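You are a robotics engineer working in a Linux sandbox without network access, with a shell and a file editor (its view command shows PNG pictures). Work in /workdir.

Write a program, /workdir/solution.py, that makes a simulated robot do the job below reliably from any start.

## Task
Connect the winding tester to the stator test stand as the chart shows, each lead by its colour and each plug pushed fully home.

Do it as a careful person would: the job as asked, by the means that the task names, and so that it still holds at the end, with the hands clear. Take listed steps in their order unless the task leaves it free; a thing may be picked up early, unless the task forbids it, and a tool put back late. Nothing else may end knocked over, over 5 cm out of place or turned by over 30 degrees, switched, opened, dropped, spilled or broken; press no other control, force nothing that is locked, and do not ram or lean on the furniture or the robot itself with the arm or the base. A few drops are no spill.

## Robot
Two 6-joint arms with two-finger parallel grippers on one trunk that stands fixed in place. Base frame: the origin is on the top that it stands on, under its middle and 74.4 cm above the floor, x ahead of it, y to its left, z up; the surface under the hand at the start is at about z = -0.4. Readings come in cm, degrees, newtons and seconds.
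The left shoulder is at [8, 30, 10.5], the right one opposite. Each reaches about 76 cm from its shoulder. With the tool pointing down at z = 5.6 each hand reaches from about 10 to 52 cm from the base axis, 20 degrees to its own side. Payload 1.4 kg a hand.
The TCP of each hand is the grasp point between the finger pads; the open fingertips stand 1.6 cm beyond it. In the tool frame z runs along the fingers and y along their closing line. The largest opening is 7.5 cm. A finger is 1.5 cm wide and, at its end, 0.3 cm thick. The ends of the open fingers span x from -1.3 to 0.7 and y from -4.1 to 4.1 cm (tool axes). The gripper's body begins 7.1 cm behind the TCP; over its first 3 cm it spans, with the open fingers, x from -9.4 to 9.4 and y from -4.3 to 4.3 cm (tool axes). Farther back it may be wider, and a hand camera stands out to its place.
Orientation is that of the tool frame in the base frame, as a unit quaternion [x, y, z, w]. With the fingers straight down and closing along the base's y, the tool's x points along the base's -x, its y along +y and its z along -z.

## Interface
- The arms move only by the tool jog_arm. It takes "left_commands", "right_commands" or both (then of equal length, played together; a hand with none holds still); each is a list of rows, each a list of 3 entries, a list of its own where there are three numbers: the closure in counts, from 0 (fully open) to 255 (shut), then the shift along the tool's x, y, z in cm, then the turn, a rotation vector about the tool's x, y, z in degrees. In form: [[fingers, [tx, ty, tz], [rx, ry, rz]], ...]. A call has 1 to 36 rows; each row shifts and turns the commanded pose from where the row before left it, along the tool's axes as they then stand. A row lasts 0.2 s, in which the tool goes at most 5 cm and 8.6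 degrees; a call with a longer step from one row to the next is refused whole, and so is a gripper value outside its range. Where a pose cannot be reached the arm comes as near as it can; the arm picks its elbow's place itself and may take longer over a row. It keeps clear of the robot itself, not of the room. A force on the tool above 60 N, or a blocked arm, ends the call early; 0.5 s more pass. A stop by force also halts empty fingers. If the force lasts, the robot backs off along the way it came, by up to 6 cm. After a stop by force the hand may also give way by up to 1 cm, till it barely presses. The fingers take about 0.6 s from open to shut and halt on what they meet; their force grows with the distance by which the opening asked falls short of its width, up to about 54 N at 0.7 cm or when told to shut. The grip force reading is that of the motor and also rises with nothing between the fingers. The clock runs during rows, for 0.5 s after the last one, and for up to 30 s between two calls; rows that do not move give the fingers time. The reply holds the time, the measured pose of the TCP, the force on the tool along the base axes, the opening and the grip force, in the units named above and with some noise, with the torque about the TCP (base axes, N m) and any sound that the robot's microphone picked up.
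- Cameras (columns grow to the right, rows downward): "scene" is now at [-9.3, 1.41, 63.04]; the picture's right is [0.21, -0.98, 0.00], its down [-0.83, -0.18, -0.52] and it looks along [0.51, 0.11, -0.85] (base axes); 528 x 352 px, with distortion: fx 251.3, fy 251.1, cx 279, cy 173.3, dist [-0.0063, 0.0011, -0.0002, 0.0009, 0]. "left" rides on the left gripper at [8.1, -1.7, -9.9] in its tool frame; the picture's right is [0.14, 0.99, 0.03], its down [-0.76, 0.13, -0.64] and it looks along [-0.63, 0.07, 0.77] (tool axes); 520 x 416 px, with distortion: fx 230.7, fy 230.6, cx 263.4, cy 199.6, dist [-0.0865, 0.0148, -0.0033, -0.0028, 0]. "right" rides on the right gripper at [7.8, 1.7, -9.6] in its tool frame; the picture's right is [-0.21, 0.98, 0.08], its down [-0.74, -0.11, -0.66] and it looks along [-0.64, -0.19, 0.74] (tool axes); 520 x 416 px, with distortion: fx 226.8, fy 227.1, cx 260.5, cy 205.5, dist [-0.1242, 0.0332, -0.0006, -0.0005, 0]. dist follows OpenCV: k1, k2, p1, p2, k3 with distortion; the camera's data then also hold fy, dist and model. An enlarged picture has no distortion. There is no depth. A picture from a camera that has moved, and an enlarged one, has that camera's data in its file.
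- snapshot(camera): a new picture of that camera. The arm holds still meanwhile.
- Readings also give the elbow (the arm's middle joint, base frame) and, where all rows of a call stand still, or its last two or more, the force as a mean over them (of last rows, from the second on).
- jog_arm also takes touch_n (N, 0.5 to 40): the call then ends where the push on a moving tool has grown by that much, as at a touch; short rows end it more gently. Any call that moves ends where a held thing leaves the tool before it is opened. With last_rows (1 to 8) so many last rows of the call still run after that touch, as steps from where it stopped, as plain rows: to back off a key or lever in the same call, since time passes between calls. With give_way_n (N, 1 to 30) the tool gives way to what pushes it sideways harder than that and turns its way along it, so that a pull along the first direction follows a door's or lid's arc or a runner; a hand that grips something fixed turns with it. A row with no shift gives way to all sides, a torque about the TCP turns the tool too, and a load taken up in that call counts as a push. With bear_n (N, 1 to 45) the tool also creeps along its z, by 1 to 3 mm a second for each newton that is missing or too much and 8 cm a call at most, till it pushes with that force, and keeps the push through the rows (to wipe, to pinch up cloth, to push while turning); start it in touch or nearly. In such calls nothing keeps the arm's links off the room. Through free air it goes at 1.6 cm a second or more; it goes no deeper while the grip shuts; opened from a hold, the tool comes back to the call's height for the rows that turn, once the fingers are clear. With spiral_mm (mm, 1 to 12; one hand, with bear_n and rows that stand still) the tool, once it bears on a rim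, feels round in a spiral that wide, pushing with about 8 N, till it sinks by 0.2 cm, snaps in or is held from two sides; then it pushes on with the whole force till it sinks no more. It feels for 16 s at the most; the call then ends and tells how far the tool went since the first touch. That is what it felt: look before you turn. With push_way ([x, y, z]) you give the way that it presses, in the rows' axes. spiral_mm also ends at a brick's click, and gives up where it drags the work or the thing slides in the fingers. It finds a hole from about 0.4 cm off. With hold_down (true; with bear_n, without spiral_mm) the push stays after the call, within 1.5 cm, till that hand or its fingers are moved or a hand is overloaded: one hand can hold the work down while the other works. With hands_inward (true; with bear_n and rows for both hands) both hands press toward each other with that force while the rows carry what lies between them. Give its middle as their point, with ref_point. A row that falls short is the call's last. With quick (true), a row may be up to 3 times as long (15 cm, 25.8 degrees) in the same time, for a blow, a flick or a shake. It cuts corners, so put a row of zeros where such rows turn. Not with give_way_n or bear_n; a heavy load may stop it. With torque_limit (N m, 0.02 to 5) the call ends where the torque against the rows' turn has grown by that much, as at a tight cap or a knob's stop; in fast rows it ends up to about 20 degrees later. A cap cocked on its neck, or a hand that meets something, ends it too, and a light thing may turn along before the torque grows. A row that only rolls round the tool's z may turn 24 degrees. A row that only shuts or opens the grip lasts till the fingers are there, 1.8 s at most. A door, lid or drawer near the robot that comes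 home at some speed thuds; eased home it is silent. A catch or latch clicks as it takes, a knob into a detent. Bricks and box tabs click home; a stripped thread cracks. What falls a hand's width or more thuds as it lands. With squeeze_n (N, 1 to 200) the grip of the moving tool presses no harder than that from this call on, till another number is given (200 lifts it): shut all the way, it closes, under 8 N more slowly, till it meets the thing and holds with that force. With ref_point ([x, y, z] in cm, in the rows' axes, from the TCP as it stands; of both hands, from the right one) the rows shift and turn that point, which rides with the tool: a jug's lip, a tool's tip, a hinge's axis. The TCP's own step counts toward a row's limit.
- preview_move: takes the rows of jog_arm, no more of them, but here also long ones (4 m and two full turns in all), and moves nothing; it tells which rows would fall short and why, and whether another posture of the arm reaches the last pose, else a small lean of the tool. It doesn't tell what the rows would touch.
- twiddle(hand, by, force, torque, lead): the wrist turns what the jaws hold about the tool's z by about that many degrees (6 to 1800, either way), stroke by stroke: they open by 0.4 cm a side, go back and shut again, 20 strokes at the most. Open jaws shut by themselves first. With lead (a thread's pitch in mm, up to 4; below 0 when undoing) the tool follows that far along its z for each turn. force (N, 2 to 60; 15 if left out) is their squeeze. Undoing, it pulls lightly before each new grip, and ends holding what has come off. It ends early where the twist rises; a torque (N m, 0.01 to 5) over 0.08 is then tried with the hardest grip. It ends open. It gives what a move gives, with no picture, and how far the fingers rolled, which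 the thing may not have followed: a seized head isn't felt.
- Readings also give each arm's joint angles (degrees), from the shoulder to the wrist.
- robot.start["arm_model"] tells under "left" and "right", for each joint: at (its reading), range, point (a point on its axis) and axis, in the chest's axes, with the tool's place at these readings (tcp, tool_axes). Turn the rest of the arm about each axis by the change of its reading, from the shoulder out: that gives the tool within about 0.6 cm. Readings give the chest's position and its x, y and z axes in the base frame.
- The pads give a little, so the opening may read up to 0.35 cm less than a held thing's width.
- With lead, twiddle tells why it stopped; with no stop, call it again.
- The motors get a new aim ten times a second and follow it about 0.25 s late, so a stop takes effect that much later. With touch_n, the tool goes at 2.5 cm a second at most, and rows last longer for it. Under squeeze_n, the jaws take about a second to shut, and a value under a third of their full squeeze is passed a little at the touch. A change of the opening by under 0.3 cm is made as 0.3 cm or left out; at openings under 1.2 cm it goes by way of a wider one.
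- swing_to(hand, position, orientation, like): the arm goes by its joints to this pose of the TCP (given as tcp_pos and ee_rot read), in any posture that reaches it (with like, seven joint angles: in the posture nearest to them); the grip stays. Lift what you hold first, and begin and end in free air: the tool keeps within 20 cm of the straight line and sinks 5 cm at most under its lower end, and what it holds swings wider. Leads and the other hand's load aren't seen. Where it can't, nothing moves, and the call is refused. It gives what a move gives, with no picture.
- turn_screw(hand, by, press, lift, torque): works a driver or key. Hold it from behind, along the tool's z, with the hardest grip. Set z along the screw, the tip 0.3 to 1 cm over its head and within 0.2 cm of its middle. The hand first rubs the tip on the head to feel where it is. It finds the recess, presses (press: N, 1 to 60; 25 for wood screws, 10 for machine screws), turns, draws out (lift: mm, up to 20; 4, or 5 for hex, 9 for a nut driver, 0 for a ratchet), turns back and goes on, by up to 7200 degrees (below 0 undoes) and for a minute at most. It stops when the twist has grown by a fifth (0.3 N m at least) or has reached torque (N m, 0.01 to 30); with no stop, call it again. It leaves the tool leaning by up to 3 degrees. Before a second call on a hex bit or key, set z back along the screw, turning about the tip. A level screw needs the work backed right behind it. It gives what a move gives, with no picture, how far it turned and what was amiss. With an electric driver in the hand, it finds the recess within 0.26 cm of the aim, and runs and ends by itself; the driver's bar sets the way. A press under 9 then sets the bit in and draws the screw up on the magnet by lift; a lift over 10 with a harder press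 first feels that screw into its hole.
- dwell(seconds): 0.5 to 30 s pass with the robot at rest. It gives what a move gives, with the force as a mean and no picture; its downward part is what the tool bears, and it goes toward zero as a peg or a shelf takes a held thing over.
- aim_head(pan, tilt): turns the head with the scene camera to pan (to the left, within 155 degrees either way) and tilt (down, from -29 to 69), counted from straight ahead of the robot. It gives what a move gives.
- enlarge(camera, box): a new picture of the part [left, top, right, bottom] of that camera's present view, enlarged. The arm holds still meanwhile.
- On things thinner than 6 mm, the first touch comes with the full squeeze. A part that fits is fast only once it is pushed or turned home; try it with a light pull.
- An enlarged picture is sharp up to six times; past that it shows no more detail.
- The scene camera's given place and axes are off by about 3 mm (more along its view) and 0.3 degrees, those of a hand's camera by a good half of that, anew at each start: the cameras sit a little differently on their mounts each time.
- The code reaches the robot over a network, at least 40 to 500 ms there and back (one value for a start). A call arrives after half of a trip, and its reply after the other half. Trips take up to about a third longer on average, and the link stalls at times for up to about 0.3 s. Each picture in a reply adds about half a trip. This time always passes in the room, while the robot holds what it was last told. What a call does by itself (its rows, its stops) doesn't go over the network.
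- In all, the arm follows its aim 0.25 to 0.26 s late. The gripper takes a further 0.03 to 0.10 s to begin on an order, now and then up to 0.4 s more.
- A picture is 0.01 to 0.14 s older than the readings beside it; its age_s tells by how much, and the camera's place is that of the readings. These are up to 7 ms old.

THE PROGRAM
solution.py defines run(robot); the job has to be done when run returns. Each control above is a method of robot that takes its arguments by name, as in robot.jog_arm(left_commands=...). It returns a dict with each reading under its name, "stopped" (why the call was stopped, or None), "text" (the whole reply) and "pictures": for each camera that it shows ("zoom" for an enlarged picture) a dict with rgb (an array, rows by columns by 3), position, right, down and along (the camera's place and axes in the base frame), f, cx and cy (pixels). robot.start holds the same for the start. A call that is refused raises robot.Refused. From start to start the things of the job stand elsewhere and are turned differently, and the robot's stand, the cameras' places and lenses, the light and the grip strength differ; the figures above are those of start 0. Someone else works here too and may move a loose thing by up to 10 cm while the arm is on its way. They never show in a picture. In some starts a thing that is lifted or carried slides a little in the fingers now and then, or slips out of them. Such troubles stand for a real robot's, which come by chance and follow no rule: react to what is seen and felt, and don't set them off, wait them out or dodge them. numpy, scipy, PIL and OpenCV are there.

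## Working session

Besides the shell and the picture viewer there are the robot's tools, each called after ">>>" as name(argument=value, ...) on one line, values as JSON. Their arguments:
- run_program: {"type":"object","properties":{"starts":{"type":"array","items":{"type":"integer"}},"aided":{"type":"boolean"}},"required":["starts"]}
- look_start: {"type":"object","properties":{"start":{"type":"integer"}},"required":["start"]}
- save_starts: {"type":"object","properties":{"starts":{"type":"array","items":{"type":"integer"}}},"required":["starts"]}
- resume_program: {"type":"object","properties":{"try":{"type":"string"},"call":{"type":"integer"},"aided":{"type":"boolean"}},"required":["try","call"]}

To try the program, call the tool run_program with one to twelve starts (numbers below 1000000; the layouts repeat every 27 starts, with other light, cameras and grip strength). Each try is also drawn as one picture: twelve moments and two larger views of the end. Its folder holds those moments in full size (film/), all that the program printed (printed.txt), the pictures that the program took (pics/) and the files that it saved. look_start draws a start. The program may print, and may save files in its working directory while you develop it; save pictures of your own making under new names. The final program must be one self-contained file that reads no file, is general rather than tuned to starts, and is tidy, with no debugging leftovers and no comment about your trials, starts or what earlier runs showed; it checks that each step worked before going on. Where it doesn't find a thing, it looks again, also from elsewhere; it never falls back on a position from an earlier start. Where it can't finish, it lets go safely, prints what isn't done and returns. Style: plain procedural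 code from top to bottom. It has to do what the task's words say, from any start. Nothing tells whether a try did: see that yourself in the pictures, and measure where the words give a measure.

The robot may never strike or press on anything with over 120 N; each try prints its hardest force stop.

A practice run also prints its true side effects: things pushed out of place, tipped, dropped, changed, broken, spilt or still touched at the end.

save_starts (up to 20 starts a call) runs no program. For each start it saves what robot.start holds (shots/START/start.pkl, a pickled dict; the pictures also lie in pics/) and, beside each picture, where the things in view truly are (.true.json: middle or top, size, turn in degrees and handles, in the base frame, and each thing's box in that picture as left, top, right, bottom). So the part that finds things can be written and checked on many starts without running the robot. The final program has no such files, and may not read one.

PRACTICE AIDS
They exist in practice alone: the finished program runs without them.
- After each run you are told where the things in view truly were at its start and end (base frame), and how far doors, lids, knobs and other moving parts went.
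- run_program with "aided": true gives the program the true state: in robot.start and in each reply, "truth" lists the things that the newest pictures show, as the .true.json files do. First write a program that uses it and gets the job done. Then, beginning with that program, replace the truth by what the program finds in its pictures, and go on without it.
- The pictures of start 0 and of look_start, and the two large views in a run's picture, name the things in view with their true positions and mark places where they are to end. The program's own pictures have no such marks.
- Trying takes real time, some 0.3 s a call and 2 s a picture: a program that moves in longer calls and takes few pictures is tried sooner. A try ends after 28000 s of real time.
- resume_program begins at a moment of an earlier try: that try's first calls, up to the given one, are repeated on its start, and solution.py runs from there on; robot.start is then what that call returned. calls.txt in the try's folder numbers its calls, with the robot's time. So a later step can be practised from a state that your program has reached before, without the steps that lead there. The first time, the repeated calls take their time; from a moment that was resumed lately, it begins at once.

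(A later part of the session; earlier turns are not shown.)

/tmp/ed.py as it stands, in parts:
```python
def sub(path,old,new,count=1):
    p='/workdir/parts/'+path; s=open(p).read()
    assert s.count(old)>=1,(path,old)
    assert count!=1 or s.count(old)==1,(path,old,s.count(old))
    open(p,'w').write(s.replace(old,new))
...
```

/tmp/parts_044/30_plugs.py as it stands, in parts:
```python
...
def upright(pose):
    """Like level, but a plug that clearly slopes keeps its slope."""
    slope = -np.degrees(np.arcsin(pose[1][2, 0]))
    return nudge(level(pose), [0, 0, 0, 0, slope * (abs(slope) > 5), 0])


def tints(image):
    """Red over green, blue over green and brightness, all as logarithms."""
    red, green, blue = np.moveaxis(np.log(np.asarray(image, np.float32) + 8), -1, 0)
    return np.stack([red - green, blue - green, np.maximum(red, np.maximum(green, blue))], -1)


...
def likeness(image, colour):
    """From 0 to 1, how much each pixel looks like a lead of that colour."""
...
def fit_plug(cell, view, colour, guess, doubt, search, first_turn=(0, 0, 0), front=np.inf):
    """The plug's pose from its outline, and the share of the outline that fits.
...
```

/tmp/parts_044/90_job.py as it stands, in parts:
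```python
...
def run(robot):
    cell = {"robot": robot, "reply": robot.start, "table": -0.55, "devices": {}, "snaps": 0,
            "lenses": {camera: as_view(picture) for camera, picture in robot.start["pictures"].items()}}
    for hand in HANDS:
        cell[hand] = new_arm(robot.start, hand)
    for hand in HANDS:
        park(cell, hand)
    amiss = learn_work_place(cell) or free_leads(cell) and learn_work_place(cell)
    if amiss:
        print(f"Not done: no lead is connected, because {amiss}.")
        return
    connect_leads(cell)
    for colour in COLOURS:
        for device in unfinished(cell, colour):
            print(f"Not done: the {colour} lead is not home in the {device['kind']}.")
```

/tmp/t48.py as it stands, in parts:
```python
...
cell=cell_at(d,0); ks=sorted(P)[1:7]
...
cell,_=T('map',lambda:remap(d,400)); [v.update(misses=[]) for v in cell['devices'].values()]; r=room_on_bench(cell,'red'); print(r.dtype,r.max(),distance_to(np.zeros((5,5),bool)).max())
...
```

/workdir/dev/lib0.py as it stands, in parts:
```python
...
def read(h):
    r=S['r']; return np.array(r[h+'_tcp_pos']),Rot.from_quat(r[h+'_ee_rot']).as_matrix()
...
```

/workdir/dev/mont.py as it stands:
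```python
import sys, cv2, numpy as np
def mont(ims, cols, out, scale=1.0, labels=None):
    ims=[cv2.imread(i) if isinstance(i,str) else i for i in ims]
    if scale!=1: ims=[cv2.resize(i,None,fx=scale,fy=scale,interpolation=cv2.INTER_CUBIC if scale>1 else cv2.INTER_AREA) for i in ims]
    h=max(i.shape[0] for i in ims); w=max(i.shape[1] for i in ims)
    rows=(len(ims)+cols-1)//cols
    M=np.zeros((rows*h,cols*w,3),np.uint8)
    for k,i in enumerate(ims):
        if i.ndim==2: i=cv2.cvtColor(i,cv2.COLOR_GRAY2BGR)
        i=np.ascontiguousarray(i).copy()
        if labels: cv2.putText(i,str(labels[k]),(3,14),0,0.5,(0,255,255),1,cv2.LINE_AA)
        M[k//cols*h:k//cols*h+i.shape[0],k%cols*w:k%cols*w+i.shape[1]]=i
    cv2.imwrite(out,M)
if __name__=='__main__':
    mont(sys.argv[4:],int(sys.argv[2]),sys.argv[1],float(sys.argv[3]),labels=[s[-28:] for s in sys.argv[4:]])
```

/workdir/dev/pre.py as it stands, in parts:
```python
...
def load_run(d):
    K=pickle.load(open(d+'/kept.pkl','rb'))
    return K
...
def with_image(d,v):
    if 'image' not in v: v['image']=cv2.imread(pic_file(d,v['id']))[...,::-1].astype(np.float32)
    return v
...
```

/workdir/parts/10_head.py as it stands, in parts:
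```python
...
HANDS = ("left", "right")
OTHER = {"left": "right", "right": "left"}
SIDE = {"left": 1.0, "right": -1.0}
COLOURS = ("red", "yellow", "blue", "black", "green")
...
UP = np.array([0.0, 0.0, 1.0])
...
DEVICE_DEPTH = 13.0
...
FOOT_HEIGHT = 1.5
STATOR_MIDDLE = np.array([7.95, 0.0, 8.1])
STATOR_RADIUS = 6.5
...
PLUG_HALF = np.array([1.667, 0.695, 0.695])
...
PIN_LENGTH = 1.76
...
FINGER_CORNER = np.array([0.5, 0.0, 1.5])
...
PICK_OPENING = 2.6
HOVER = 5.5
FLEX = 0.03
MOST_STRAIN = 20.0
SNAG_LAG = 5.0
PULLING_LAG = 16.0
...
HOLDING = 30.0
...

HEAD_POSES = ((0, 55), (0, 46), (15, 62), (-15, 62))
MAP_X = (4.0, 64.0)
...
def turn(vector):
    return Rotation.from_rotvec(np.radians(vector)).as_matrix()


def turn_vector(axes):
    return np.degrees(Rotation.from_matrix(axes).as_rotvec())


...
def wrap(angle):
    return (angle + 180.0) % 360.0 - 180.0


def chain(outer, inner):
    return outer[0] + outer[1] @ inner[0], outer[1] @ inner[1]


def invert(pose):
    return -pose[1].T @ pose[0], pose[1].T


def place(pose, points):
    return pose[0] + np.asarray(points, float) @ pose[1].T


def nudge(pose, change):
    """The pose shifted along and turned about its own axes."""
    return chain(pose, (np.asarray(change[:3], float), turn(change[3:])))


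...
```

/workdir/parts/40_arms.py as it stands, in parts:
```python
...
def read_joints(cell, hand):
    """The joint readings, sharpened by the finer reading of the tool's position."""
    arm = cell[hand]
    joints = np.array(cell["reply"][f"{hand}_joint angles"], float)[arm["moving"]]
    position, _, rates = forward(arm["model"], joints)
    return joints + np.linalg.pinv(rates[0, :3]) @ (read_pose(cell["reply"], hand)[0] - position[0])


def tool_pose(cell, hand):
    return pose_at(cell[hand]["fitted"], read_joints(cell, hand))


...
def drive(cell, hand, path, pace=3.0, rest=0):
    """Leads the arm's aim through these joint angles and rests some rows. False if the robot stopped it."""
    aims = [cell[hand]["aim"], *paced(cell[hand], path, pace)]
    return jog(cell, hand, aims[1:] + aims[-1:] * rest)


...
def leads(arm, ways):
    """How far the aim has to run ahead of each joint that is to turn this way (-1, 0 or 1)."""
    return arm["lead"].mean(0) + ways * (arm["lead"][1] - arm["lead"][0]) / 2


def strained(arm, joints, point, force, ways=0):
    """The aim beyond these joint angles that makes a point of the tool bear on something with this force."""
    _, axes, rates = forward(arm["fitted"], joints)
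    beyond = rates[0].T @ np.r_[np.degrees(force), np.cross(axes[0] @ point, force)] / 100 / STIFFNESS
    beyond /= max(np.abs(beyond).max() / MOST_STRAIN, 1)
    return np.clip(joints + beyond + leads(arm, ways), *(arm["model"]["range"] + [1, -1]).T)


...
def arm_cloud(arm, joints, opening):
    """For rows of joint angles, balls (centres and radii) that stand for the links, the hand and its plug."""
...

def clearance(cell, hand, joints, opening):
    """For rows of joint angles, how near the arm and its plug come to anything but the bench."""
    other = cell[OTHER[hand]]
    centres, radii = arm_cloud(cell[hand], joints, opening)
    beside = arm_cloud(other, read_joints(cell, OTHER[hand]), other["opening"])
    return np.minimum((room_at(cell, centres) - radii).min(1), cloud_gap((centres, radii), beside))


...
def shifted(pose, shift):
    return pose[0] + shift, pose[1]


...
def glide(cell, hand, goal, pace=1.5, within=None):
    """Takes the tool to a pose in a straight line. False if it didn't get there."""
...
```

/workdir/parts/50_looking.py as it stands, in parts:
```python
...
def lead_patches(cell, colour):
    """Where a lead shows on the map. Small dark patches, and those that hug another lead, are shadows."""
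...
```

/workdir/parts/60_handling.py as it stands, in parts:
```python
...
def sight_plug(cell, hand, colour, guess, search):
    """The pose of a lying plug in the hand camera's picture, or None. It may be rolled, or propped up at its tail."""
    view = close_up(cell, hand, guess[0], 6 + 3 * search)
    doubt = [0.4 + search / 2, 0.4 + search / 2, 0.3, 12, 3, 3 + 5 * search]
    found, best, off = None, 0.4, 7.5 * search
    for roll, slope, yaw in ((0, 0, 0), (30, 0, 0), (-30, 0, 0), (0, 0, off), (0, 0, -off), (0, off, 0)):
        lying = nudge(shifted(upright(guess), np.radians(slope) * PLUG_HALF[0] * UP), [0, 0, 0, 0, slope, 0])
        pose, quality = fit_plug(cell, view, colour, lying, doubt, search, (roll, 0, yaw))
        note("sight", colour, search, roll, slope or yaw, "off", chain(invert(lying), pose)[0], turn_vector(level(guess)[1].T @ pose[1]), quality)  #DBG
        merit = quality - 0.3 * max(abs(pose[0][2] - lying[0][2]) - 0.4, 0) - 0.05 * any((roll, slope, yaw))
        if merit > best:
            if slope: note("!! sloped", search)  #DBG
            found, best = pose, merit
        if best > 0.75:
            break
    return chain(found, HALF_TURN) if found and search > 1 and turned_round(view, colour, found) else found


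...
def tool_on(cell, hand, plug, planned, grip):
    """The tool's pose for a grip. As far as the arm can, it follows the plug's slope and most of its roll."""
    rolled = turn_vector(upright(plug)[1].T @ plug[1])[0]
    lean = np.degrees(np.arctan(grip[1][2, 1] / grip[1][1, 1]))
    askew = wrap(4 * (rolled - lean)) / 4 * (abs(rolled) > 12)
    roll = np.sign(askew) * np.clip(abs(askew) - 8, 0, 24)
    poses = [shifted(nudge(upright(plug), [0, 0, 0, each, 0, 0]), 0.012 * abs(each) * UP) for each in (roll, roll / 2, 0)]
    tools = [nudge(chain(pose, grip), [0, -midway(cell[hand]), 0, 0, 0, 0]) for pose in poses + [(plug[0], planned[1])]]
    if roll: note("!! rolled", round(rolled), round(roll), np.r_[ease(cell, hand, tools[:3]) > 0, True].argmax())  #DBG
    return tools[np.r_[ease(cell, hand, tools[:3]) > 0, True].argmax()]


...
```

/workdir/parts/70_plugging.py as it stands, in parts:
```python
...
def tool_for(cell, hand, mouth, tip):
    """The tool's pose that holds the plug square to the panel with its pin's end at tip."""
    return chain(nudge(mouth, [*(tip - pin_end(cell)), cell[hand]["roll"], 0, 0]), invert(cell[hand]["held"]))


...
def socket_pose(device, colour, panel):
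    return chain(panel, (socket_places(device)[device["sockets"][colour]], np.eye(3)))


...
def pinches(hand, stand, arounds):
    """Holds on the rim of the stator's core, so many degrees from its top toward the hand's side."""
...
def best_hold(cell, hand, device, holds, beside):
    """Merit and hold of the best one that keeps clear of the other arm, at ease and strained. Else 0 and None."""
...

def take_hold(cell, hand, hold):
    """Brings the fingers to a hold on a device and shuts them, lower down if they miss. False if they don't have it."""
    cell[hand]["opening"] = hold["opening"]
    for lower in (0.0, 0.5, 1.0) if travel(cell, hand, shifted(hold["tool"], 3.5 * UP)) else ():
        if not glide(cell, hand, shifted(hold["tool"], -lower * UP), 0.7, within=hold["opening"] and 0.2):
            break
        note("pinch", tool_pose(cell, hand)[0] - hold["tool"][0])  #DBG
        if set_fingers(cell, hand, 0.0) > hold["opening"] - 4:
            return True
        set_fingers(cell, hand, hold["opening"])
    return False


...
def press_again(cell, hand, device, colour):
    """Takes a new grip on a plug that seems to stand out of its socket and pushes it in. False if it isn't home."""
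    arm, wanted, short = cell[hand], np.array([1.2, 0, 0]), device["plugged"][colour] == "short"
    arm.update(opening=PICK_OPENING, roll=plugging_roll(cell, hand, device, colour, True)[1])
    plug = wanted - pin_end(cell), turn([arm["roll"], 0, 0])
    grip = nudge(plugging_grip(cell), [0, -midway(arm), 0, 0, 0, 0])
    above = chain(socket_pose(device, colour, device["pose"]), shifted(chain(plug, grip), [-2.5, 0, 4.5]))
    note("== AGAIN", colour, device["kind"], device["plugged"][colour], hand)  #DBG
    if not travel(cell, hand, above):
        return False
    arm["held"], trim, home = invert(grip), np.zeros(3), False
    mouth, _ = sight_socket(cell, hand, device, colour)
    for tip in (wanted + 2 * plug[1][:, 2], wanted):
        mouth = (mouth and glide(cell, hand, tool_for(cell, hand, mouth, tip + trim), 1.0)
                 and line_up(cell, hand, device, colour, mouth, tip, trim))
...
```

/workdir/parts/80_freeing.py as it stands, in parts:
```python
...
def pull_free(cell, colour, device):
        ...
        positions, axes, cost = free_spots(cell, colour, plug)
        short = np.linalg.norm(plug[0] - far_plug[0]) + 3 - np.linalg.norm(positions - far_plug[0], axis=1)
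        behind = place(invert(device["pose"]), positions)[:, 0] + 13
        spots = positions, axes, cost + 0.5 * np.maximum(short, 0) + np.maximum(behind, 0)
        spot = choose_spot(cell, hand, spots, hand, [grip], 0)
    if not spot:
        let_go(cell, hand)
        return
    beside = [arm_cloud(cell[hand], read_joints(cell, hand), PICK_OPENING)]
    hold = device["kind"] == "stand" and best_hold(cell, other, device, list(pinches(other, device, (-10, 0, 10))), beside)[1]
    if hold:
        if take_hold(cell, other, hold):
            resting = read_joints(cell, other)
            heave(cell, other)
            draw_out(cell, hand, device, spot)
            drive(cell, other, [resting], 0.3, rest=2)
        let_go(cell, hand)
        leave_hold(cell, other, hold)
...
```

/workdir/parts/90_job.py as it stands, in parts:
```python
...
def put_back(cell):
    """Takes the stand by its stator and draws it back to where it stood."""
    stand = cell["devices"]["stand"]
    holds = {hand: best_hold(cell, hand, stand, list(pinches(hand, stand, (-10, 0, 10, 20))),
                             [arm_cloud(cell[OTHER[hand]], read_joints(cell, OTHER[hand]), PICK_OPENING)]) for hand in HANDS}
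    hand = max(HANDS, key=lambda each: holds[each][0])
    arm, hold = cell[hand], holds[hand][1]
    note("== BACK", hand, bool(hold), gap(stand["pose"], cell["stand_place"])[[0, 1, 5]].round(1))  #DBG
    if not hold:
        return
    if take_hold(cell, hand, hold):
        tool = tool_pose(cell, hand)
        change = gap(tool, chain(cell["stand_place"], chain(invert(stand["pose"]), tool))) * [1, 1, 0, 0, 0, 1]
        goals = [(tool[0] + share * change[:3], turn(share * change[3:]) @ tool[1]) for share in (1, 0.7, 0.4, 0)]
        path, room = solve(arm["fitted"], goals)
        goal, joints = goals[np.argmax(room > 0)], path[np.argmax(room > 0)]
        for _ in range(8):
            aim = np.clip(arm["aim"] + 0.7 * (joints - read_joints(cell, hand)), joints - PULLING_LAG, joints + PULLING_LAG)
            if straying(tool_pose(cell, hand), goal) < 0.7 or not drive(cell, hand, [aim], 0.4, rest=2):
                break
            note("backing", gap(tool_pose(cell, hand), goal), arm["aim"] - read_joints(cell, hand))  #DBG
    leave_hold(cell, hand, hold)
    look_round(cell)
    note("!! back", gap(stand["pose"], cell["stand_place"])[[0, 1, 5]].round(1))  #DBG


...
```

```bash
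cd /workdir && cat > /tmp/t49.py <<'EOF'
exec(open('/workdir/dev/pre.py').read())
for d in sorted(glob.glob('runs/04[34]_*')):
    try: K=load_run(d)
    except Exception: continue
    S={}
    for l in open(d+'/log.txt'):
        m=re.match(r'\[(\d+) \d+s\] sight \w+ (\S+) (\S+) (\S+) off \[(.*?)\] \[(.*?)\] (\S+)$',l)
        if m: S.setdefault(int(m[1]),[]).append((float(m[7])-.3*max(abs(float(m[5].split()[2]))-.4,0)-.05*(m[3]!='0' or m[4]!='0'),float(m[7]),float(m[6].split()[0]),float(m[2])))
    calls=sorted(S)
    for a,b in zip(calls,calls[1:]):
        A,B=max(S[a]),max(S[b])
        if A[3]==2 and B[3]==.8 and abs(A[2])>12:
            k=next(k for k in K if k['kind']=='fit' and k['call']==b); with_image(d,k['view'])
            p,q=fit_plug({'scale':k['scale']},k['view'],k['colour'],nudge(k['guess'],[0,0,0,A[2],0,0]),k['doubt'],k['search'])
            print(d[-2:],b,f"first {A[2]:.0f} q{A[1]:.2f} | old {B[2]:.0f} q{B[1]:.2f} | new {turn_vector(k['guess'][1].T@p[1])[0]:.0f} q{q:.2f}",place(invert(k['guess']),p[0]))
EOF
timeout 500 python3 /tmp/t49.py
```

```text
56 626 first 22 q0.92 | old -3 q0.82 | new 22 q0.90 [ 0.06 -0.06  0.27]
59 735 first -12 q0.49 | old 4 q0.46 | new -13 q0.48 [-0.08 -0.2   0.19]
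61 458 first 30 q0.86 | old 29 q0.86 | new 29 q0.85 [-0.18 -0.05 -0.08]
61 524 first -42 q0.89 | old -23 q0.69 | new -44 q0.91 [0.04 0.13 0.01]
61 565 first 35 q0.80 | old 36 q0.70 | new 41 q0.74 [-0.13 -0.13 -0.02]
63 174 first 34 q0.89 | old 32 q0.89 | new 35 q0.92 [-0.29 -0.31  0.4 ]
63 436 first 24 q0.86 | old 24 q0.90 | new 25 q0.90 [-0.12  0.24  0.07]
63 639 first -26 q0.90 | old -26 q0.90 | new -26 q0.90 [-0.02  0.02  0.12]
58 155 first -17 q0.89 | old -17 q0.91 | new -18 q0.91 [-0.12 -0.25  0.24]
58 744 first 26 q0.77 | old 20 q0.46 | new 34 q0.50 [-1.23  0.29  0.14]
58 779 first 36 q0.77 | old 37 q0.78 | new 39 q0.78 [ 0.01 -0.02 -0.02]
64 486 first 31 q0.89 | old 30 q0.91 | new 32 q0.92 [-0.16  0.07 -0.14]
64 558 first -30 q0.52 | old -34 q0.39 | new -36 q0.36 [ 0.56 -0.17  0.28]
71 209 first -17 q0.88 | old -16 q0.90 | new -17 q0.90 [ 0.   -0.06 -0.11]
71 520 first -28 q0.90 | old 11 q0.83 | new -35 q0.89 [0.1  0.08 0.13]
75 235 first -18 q0.82 | old -19 q0.73 | new -20 q0.68 [ 0.27  0.14 -0.1 ]
75 282 first -33 q0.88 | old -31 q0.80 | new -34 q0.72 [ 0.32 -0.32  0.43]
75 334 first -12 q0.88 | old -14 q0.91 | new -14 q0.91 [-0.23  0.24  0.13]
78 788 first 26 q0.84 | old 28 q0.90 | new 28 q0.91 [ 0.05 -0.19 -0.07]
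78 876 first 25 q0.89 | old 24 q0.90 | new 26 q0.89 [ 0.02  0.03 -0.05]
78 964 first 25 q0.86 | old 23 q0.90 | new 24 q0.90 [-0.12 -0.13 -0.01]
78 1034 first 22 q0.88 | old 22 q0.82 | new 23 q0.83 [-0.14 -0.18 -0.01]
78 1525 first -24 q0.80 | old -25 q0.91 | new -26 q0.90 [-0.12 -0.07  0.11]
78 1599 first 31 q0.74 | old 36 q0.89 | new 37 q0.89 [-0.02 -0.23 -0.05]
78 1689 first -15 q0.56 | old -19 q0.67 | new -20 q0.59 [ 0.29 -0.33 -0.06]
96 232 first 13 q0.90 | old 13 q0.88 | new 13 q0.88 [ 0.19 -0.06 -0.  ]
```

```bash
cd /workdir && cat > /tmp/e48.py <<'EOF'
exec(open('/workdir/dev/ed.py').read())
sub('30_plugs.py','''def tints(image):''','''def roll_of(pose):
    """How far a plug is rolled about its pin, or 0 unless it clearly is."""
    roll = turn_vector(upright(pose)[1].T @ pose[1])[0]
    return roll * (abs(roll) > 12)


def tints(image):''')
sub('60_handling.py','''PLUG_HALF[0] * UP), [0, 0, 0, 0, slope, 0])''','''PLUG_HALF[0] * UP), [0, 0, 0, roll_of(guess), slope, 0])''')
sub('60_handling.py','''    rolled = turn_vector(upright(plug)[1].T @ plug[1])[0]
    lean = np.degrees(np.arctan(grip[1][2, 1] / grip[1][1, 1]))
    askew = wrap(4 * (rolled - lean)) / 4 * (abs(rolled) > 12)
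''','''    lean = np.degrees(np.arctan(grip[1][2, 1] / grip[1][1, 1]))
    askew = roll_of(plug) and wrap(4 * (roll_of(plug) - lean)) / 4
''')
sub('90_job.py','"table": -0.55,','"table": BENCH_LEVEL,')
sub('10_head.py','''HEAD_POSES = (''','''# The level that the head camera's pictures are laid on. Each hand learns its true height over the work by its own camera.
BENCH_LEVEL = -0.55
HEAD_POSES = (''')
EOF
python3 /tmp/e48.py; python3 dev/build.py final; python3 - <<'EOF'
import ast,re
s=open('/workdir/solution.py').read(); t=ast.parse(s)
names=[n.name for n in t.body if isinstance(n,ast.FunctionDef)]+[x.id for n in t.body if isinstance(n,ast.Assign) for x in ast.walk(n.targets[0]) if isinstance(x,ast.Name)]+[a.asname or a.name for n in t.body if isinstance(n,(ast.Import,ast.ImportFrom)) for a in n.names]
used={n.id for n in ast.walk(t) if isinstance(n,ast.Name) and isinstance(n.ctx,ast.Load)}
print('unused',[n for n in names if n not in used], 'dups',[n for n in set(names) if names.count(n)>1])
import builtins
for f in t.body:
    if isinstance(f,ast.FunctionDef):
        st={n.id for n in ast.walk(f) if isinstance(n,ast.Name) and isinstance(n.ctx,ast.Store)}|{a.arg for a in ast.walk(f) if isinstance(a,ast.arg)}|{n.name for n in ast.walk(f) if isinstance(n,ast.FunctionDef) and n is not f}
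        ld={n.id for n in ast.walk(f) if isinstance(n,ast.Name) and isinstance(n.ctx,ast.Load)}
        if st-ld-{'_'}: print(f.name,'unused local',st-ld-{'_'})
        und=ld-st-set(names)-set(dir(builtins))
        if und: print(f.name,'UNDEFINED',und)
        if st&set(names): print(f.name,'shadows',st&set(names))
L=s.splitlines(); print(len(L),[(i+1,len(l)) for i,l in enumerate(L) if len(l)>120])
EOF
```

```text
['final'] 2189 lines
unused ['run'] dups []
2189 [(81, 121), (83, 122), (794, 121), (904, 121), (1045, 122), (1109, 122), (1135, 121), (1209, 122), (1324, 122), (1368, 122), (1485, 123), (1555, 121), (1606, 121), (1614, 125), (1733, 123), (1787, 124), (1793, 121), (1860, 127), (1909, 121), (1929, 126), (2023, 125), (2035, 124)]
```

```bash
cd /workdir && grep -n '.\{121,\}' parts/*.py | grep -v '#DBG' | sed 's/^parts\///'
```

```text
10_head.py:81:HOLE_SEARCH = ((0, 0), (0, 0), (0.1, -0.05), (0, 0.14), (0, -0.13), (-0.1, 0), (0, 0.3), (0, -0.27), (0, 0.45), (0, 0.6))
10_head.py:83:# The level that the head camera's pictures are laid on. Each hand learns its true height over the work by its own camera.
40_arms.py:201:    return drive(cell, hand, [arm["aim"] + share * (read_joints(cell, hand) + leads(arm, 0) - arm["aim"])], pace, rest=1)
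40_arms.py:313:    """For each posture of one arm, how near it comes to any of the other's, allowing for the space between the balls."""
50_looking.py:88:    cell["maps"] = {colour: np.maximum(likeness(smooth, colour), likeness(balanced, colour)) * seen for colour in COLOURS}
50_looking.py:156:    for device, back, aside, up, yaw, tilt in ((near, 11, 0, 9, 0, 20), (near, 10, 6, 5, -25, 25), (near, 7, 0, 4, 0, 38),
55_chart.py:17:        near = [bar for bar in bars if np.abs(np.subtract(bar[0], ends)).max() < 0.7 * np.linalg.norm(ends[1] - ends[0])]
60_handling.py:9:    return np.array([x + along, -tips[:, 1].mean(), max(z, 0.05 - tips[:, 2].min()) - PLUG_HALF[2] * cell["scale"]]), axes
60_handling.py:129:        lying = nudge(shifted(upright(guess), np.radians(slope) * PLUG_HALF[0] * UP), [0, 0, 0, roll_of(guess), slope, 0])
60_handling.py:177:    poses = [shifted(nudge(upright(plug), [0, 0, 0, each, 0, 0]), 0.012 * abs(each) * UP) for each in (roll, roll / 2, 0)]
70_plugging.py:3:# A plug in a socket is "short" till it snaps "home". If it later looks loose it is "doubted", till a push has "proved" it.
70_plugging.py:75:    """Brings the pin's end to the wanted tip by eye, correcting the trim of the aim. Tells the mouth's pose, or None."""
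70_plugging.py:127:        tops = [*(STATOR_MIDDLE + [[0, 0, STATOR_RADIUS], [1.5, 0, STATOR_RADIUS]]), (9, 10.3 * SIDE[hand], FOOT_HEIGHT)]
70_plugging.py:135:    return strained(arm, joints, FINGER_CORNER, device["pose"][1] @ hold["way"] * min(push_force / -hold["way"][0], HOLDING))
70_plugging.py:266:        if cell["snaps"] > snaps or tip[0] > PIN_LENGTH + 0.8 or np.linalg.norm((tip - first)[1:]) > 0.35 + 0.55 * entered:
70_plugging.py:322:    glide(cell, hand, shifted(tool_pose(cell, hand), device["pose"][1] @ turn([cell[hand]["roll"], 0, 0]) @ [-2.5, 0, 4.5]))
70_plugging.py:328:    before = shifted(tool_for(cell, hand, socket_pose(device, colour, device["pose"]), np.array([-2.0, 0, 0])), 2.5 * UP)
80_freeing.py:20:        shown = lead_patches(cell, colour) & (depth < 0.9 * DEVICE_DEPTH) & ((np.min(distances, axis=0) > 0.3) | (depth < 0.2))
80_freeing.py:72:    """Draws a lead out from under the front of a device. The other hand lifts the device, or keeps it from following."""
80_freeing.py:93:    hold = device["kind"] == "stand" and best_hold(cell, other, device, list(pinches(other, device, (-10, 0, 10))), beside)[1]
90_job.py:46:                             [arm_cloud(cell[OTHER[hand]], read_joints(cell, OTHER[hand]), PICK_OPENING)]) for hand in HANDS}
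90_job.py:59:            aim = np.clip(arm["aim"] + 0.7 * (joints - read_joints(cell, hand)), joints - PULLING_LAG, joints + PULLING_LAG)
```

```bash
cd /workdir && cat > /tmp/e49.py <<'EOF'
exec(open('/workdir/dev/ed.py').read())
sub('10_head.py','(0, -0.13), (-0.1, 0), (0, 0.3),','(0, -0.13), (-0.1, 0),\n               (0, 0.3),')
sub('10_head.py',"# The level that the head camera's pictures are laid on. Each hand learns its true height over the work by its own camera.","# The level that the head camera's pictures are laid on. Each hand learns the work's true height by its own camera.")
sub('40_arms.py','''    return drive(cell, hand, [arm["aim"] + share * (read_joints(cell, hand) + leads(arm, 0) - arm["aim"])], pace, rest=1)''','''    at_ease = read_joints(cell, hand) + leads(arm, 0)
    return drive(cell, hand, [arm["aim"] + share * (at_ease - arm["aim"])], pace, rest=1)''')
sub('40_arms.py',"allowing for the space between the balls.","allowing for the gaps between balls.")
sub('40_arms.py','''def clearance(cell, hand, joints, opening):''','''def present_cloud(cell, hand):
    return arm_cloud(cell[hand], read_joints(cell, hand), cell[hand]["opening"])


def clearance(cell, hand, joints, opening):''')
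sub('40_arms.py','''    other = cell[OTHER[hand]]
    centres, radii = arm_cloud(cell[hand], joints, opening)
    beside = arm_cloud(other, read_joints(cell, OTHER[hand]), other["opening"])
''','''    centres, radii = arm_cloud(cell[hand], joints, opening)
    beside = present_cloud(cell, OTHER[hand])
''')
sub('50_looking.py','likeness(balanced, colour)) * seen for colour in COLOURS}','likeness(balanced, colour)) * seen\n                    for colour in COLOURS}')
sub('50_looking.py','''    for device, back, aside, up, yaw, tilt in ((near, 11, 0, 9, 0, 20), (near, 10, 6, 5, -25, 25), (near, 7, 0, 4, 0, 38),
                                               (near, 10, -6, 5, 25, 25), (far, 9, 5, 6, -25, 38)):
''','''    stations = ((near, 11, 0, 9, 0, 20), (near, 10, 6, 5, -25, 25), (near, 7, 0, 4, 0, 38),
                (near, 10, -6, 5, 25, 25), (far, 9, 5, 6, -25, 38))
    for device, back, aside, up, yaw, tilt in stations:
''')
sub('55_chart.py','''        near = [bar for bar in bars if np.abs(np.subtract(bar[0], ends)).max() < 0.7 * np.linalg.norm(ends[1] - ends[0])]''','''        reach = 0.7 * np.linalg.norm(ends[1] - ends[0])
        near = [bar for bar in bars if np.abs(np.subtract(bar[0], ends)).max() < reach]''')
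sub('60_handling.py','''    return np.array([x + along, -tips[:, 1].mean(), max(z, 0.05 - tips[:, 2].min()) - PLUG_HALF[2] * cell["scale"]]), axes''','''    height = max(z, 0.05 - tips[:, 2].min())
    return np.array([x + along, -tips[:, 1].mean(), height - PLUG_HALF[2] * cell["scale"]]), axes''')
sub('60_handling.py','''        lying = nudge(shifted(upright(guess), np.radians(slope) * PLUG_HALF[0] * UP), [0, 0, 0, roll_of(guess), slope, 0])''','''        propped = shifted(upright(guess), np.radians(slope) * PLUG_HALF[0] * UP)
        lying = nudge(propped, [0, 0, 0, roll_of(guess), slope, 0])''')
sub('60_handling.py','0.012 * abs(each) * UP) for each in (roll, roll / 2, 0)]','0.012 * abs(each) * UP)\n             for each in (roll, roll / 2, 0)]')
sub('70_plugging.py','till it snaps "home". If it later looks loose','till it snaps "home".\n# If it later looks loose')
sub('70_plugging.py',"correcting the trim of the aim. Tells the mouth's pose, or None.","correcting the aim's trim. Tells the mouth's pose, or None.")
sub('70_plugging.py','''        tops = [*(STATOR_MIDDLE + [[0, 0, STATOR_RADIUS], [1.5, 0, STATOR_RADIUS]]), (9, 10.3 * SIDE[hand], FOOT_HEIGHT)]''','''        crown = STATOR_MIDDLE + STATOR_RADIUS * UP
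        tops = [crown, crown + [1.5, 0, 0], (9, 10.3 * SIDE[hand], FOOT_HEIGHT)]''')
sub('70_plugging.py','''    return strained(arm, joints, FINGER_CORNER, device["pose"][1] @ hold["way"] * min(push_force / -hold["way"][0], HOLDING))''','''    force = min(push_force / -hold["way"][0], HOLDING)
    return strained(arm, joints, FINGER_CORNER, force * device["pose"][1] @ hold["way"])''')
sub('70_plugging.py','''        if cell["snaps"] > snaps or tip[0] > PIN_LENGTH + 0.8 or np.linalg.norm((tip - first)[1:]) > 0.35 + 0.55 * entered:''','''        drifted = np.linalg.norm((tip - first)[1:]) > 0.35 + 0.55 * entered
        if cell["snaps"] > snaps or tip[0] > PIN_LENGTH + 0.8 or drifted:''')
sub('70_plugging.py','''    glide(cell, hand, shifted(tool_pose(cell, hand), device["pose"][1] @ turn([cell[hand]["roll"], 0, 0]) @ [-2.5, 0, 4.5]))''','''    away = device["pose"][1] @ turn([cell[hand]["roll"], 0, 0]) @ OFF_PLUG
    glide(cell, hand, shifted(tool_pose(cell, hand), away))''')
sub('70_plugging.py','shifted(chain(plug, grip), [-2.5, 0, 4.5])','shifted(chain(plug, grip), OFF_PLUG)')
sub('10_head.py','HOVER = 5.5\n','HOVER = 5.5\nOFF_PLUG = np.array([-2.5, 0.0, 4.5])\n')
sub('70_plugging.py','''    before = shifted(tool_for(cell, hand, socket_pose(device, colour, device["pose"]), np.array([-2.0, 0, 0])), 2.5 * UP)''','''    before = tool_for(cell, hand, socket_pose(device, colour, device["pose"]), np.array([-2.0, 0, 2.5]))''')
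sub('80_freeing.py','''        shown = lead_patches(cell, colour) & (depth < 0.9 * DEVICE_DEPTH) & ((np.min(distances, axis=0) > 0.3) | (depth < 0.2))''','''        on_bench = (np.min(distances, axis=0) > 0.3) | (depth < 0.2)
        shown = lead_patches(cell, colour) & (depth < 0.9 * DEVICE_DEPTH) & on_bench''')
sub('80_freeing.py',"The other hand lifts the device, or keeps it from following.","The other hand lifts the device or holds it back.")
sub('80_freeing.py','''    beside = [arm_cloud(cell[hand], read_joints(cell, hand), PICK_OPENING)]
    hold = device["kind"] == "stand" and best_hold(cell, other, device, list(pinches(other, device, (-10, 0, 10))), beside)[1]''','''    hold = device["kind"] == "stand" and stator_hold(cell, other, (-10, 0, 10))[1]''')
sub('70_plugging.py','''def take_hold(cell, hand, hold):''','''def stator_hold(cell, hand, arounds):
    """Merit and hold for moving the stand by its stator, clear of the other arm as it now stands."""
    stand = cell["devices"]["stand"]
    return best_hold(cell, hand, stand, list(pinches(hand, stand, arounds)), [present_cloud(cell, OTHER[hand])])


def take_hold(cell, hand, hold):''')
sub('90_job.py','''best_hold(cell, hand, stand, list(pinches(hand, stand, (-10, 0, 10, 20))),
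                             [arm_cloud(cell[OTHER[hand]], read_joints(cell, OTHER[hand]), PICK_OPENING)]) for hand in HANDS}''','''stator_hold(cell, hand, (-10, 0, 10, 20)) for hand in HANDS}''')
sub('90_job.py','''            aim = np.clip(arm["aim"] + 0.7 * (joints - read_joints(cell, hand)), joints - PULLING_LAG, joints + PULLING_LAG)
''','''            aim = arm["aim"] + 0.7 * (joints - read_joints(cell, hand))
            aim = np.clip(aim, joints - PULLING_LAG, joints + PULLING_LAG)
''')
EOF
python3 /tmp/e49.py; grep -n '.\{121,\}' parts/*.py | grep -v '#DBG'; python3 /tmp/t48.py | tail -n 4
cat > dev/lint.py <<'EOF'
import ast,builtins,glob
s=''.join(l for f in sorted(glob.glob('/workdir/parts/*.py')) for l in open(f) if not l.rstrip().endswith('#DBG')); t=ast.parse(s)
names=[n.name for n in t.body if isinstance(n,ast.FunctionDef)]+[x.id for n in t.body if isinstance(n,ast.Assign) for x in ast.walk(n.targets[0]) if isinstance(x,ast.Name)]+[a.asname or a.name for n in t.body if isinstance(n,(ast.Import,ast.ImportFrom)) for a in n.names]
used={n.id for n in ast.walk(t) if isinstance(n,ast.Name) and isinstance(n.ctx,ast.Load)}
print('unused',[n for n in names if n not in used], 'dups',[n for n in set(names) if names.count(n)>1])
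for f in t.body:
    if isinstance(f,ast.FunctionDef):
        st={n.id for n in ast.walk(f) if isinstance(n,ast.Name) and isinstance(n.ctx,ast.Store)}|{a.arg for a in ast.walk(f) if isinstance(a,ast.arg)}|{n.name for n in ast.walk(f) if isinstance(n,ast.FunctionDef) and n is not f}
        ld={n.id for n in ast.walk(f) if isinstance(n,ast.Name) and isinstance(n.ctx,ast.Load)}
        if st-ld-{'_'}: print(f.name,'unused local',st-ld-{'_'})
        if ld-st-set(names)-set(dir(builtins)): print(f.name,'UNDEFINED',ld-st-set(names)-set(dir(builtins)))
        if st&set(names): print(f.name,'shadows',st&set(names))
print('long',[l[:40] for l in s.splitlines() if len(l)>120])
EOF
python3 dev/lint.py; python3 dev/build.py 'ASTRAY=1.5'; cp -r parts /tmp/parts_045; rm -rf runs/03[0-8]_*/pics runs/0[0-2]*/pics; df -h . | tail -n 1
```

```text
pinned 79 MB (244, 253) 3.1 s
spots 33 MB (244, 253) 0.2 s
roll 11 MB (247, 253) 7.5 s
locate 32 MB (249, 253) 0.8 s
unused ['run'] dups []
long []
['ASTRAY=1.5'] 2334 lines
/dev/vda        252G   21G   61G  26% /
```

```bash
cd /workdir && ls && wc -l parts/*.py solution.py && cat dev/build.py && grep -n "ASTRAY" parts/*.py solution.py
```

```text
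dev
parts
pics
runs
shots
solution.py
start0
view
   222 parts/10_head.py
   178 parts/20_panels.py
   206 parts/30_plugs.py
   375 parts/40_arms.py
   168 parts/50_looking.py
    85 parts/55_chart.py
   304 parts/60_handling.py
   390 parts/70_plugging.py
   146 parts/80_freeing.py
   219 parts/90_job.py
  2334 solution.py
  4627 total
import sys,glob
# build.py [final | dev] [file.py ...] ["python line" ...]
args=sys.argv[1:]
s=''.join(open(f).read() for f in sorted(glob.glob('/workdir/parts/*.py')))
if 'final' in args: s=''.join(l for l in s.splitlines(True) if not l.rstrip().endswith('#DBG')).rstrip()+'\n'
else:
    s+=''.join(open(f).read() for f in args if f.endswith('.py'))
    s+=open('/workdir/dev/prelude.py').read()
    s+=''.join(a+'\n' for a in args if '=' in a)
compile(s,'solution.py','exec'); open('/workdir/solution.py','w').write(s); print(args,len(s.splitlines()),'lines')
parts/10_head.py:66:ASTRAY = 3.2
parts/90_job.py:39:    return straying(*(nudge(pose, [DEVICE_DEPTH / 2, 0, 0, 0, 0, 0]) for pose in poses)) > ASTRAY
solution.py:66:ASTRAY = 3.2
solution.py:2113:    return straying(*(nudge(pose, [DEVICE_DEPTH / 2, 0, 0, 0, 0, 0]) for pose in poses)) > ASTRAY
solution.py:2334:ASTRAY=1.5
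```

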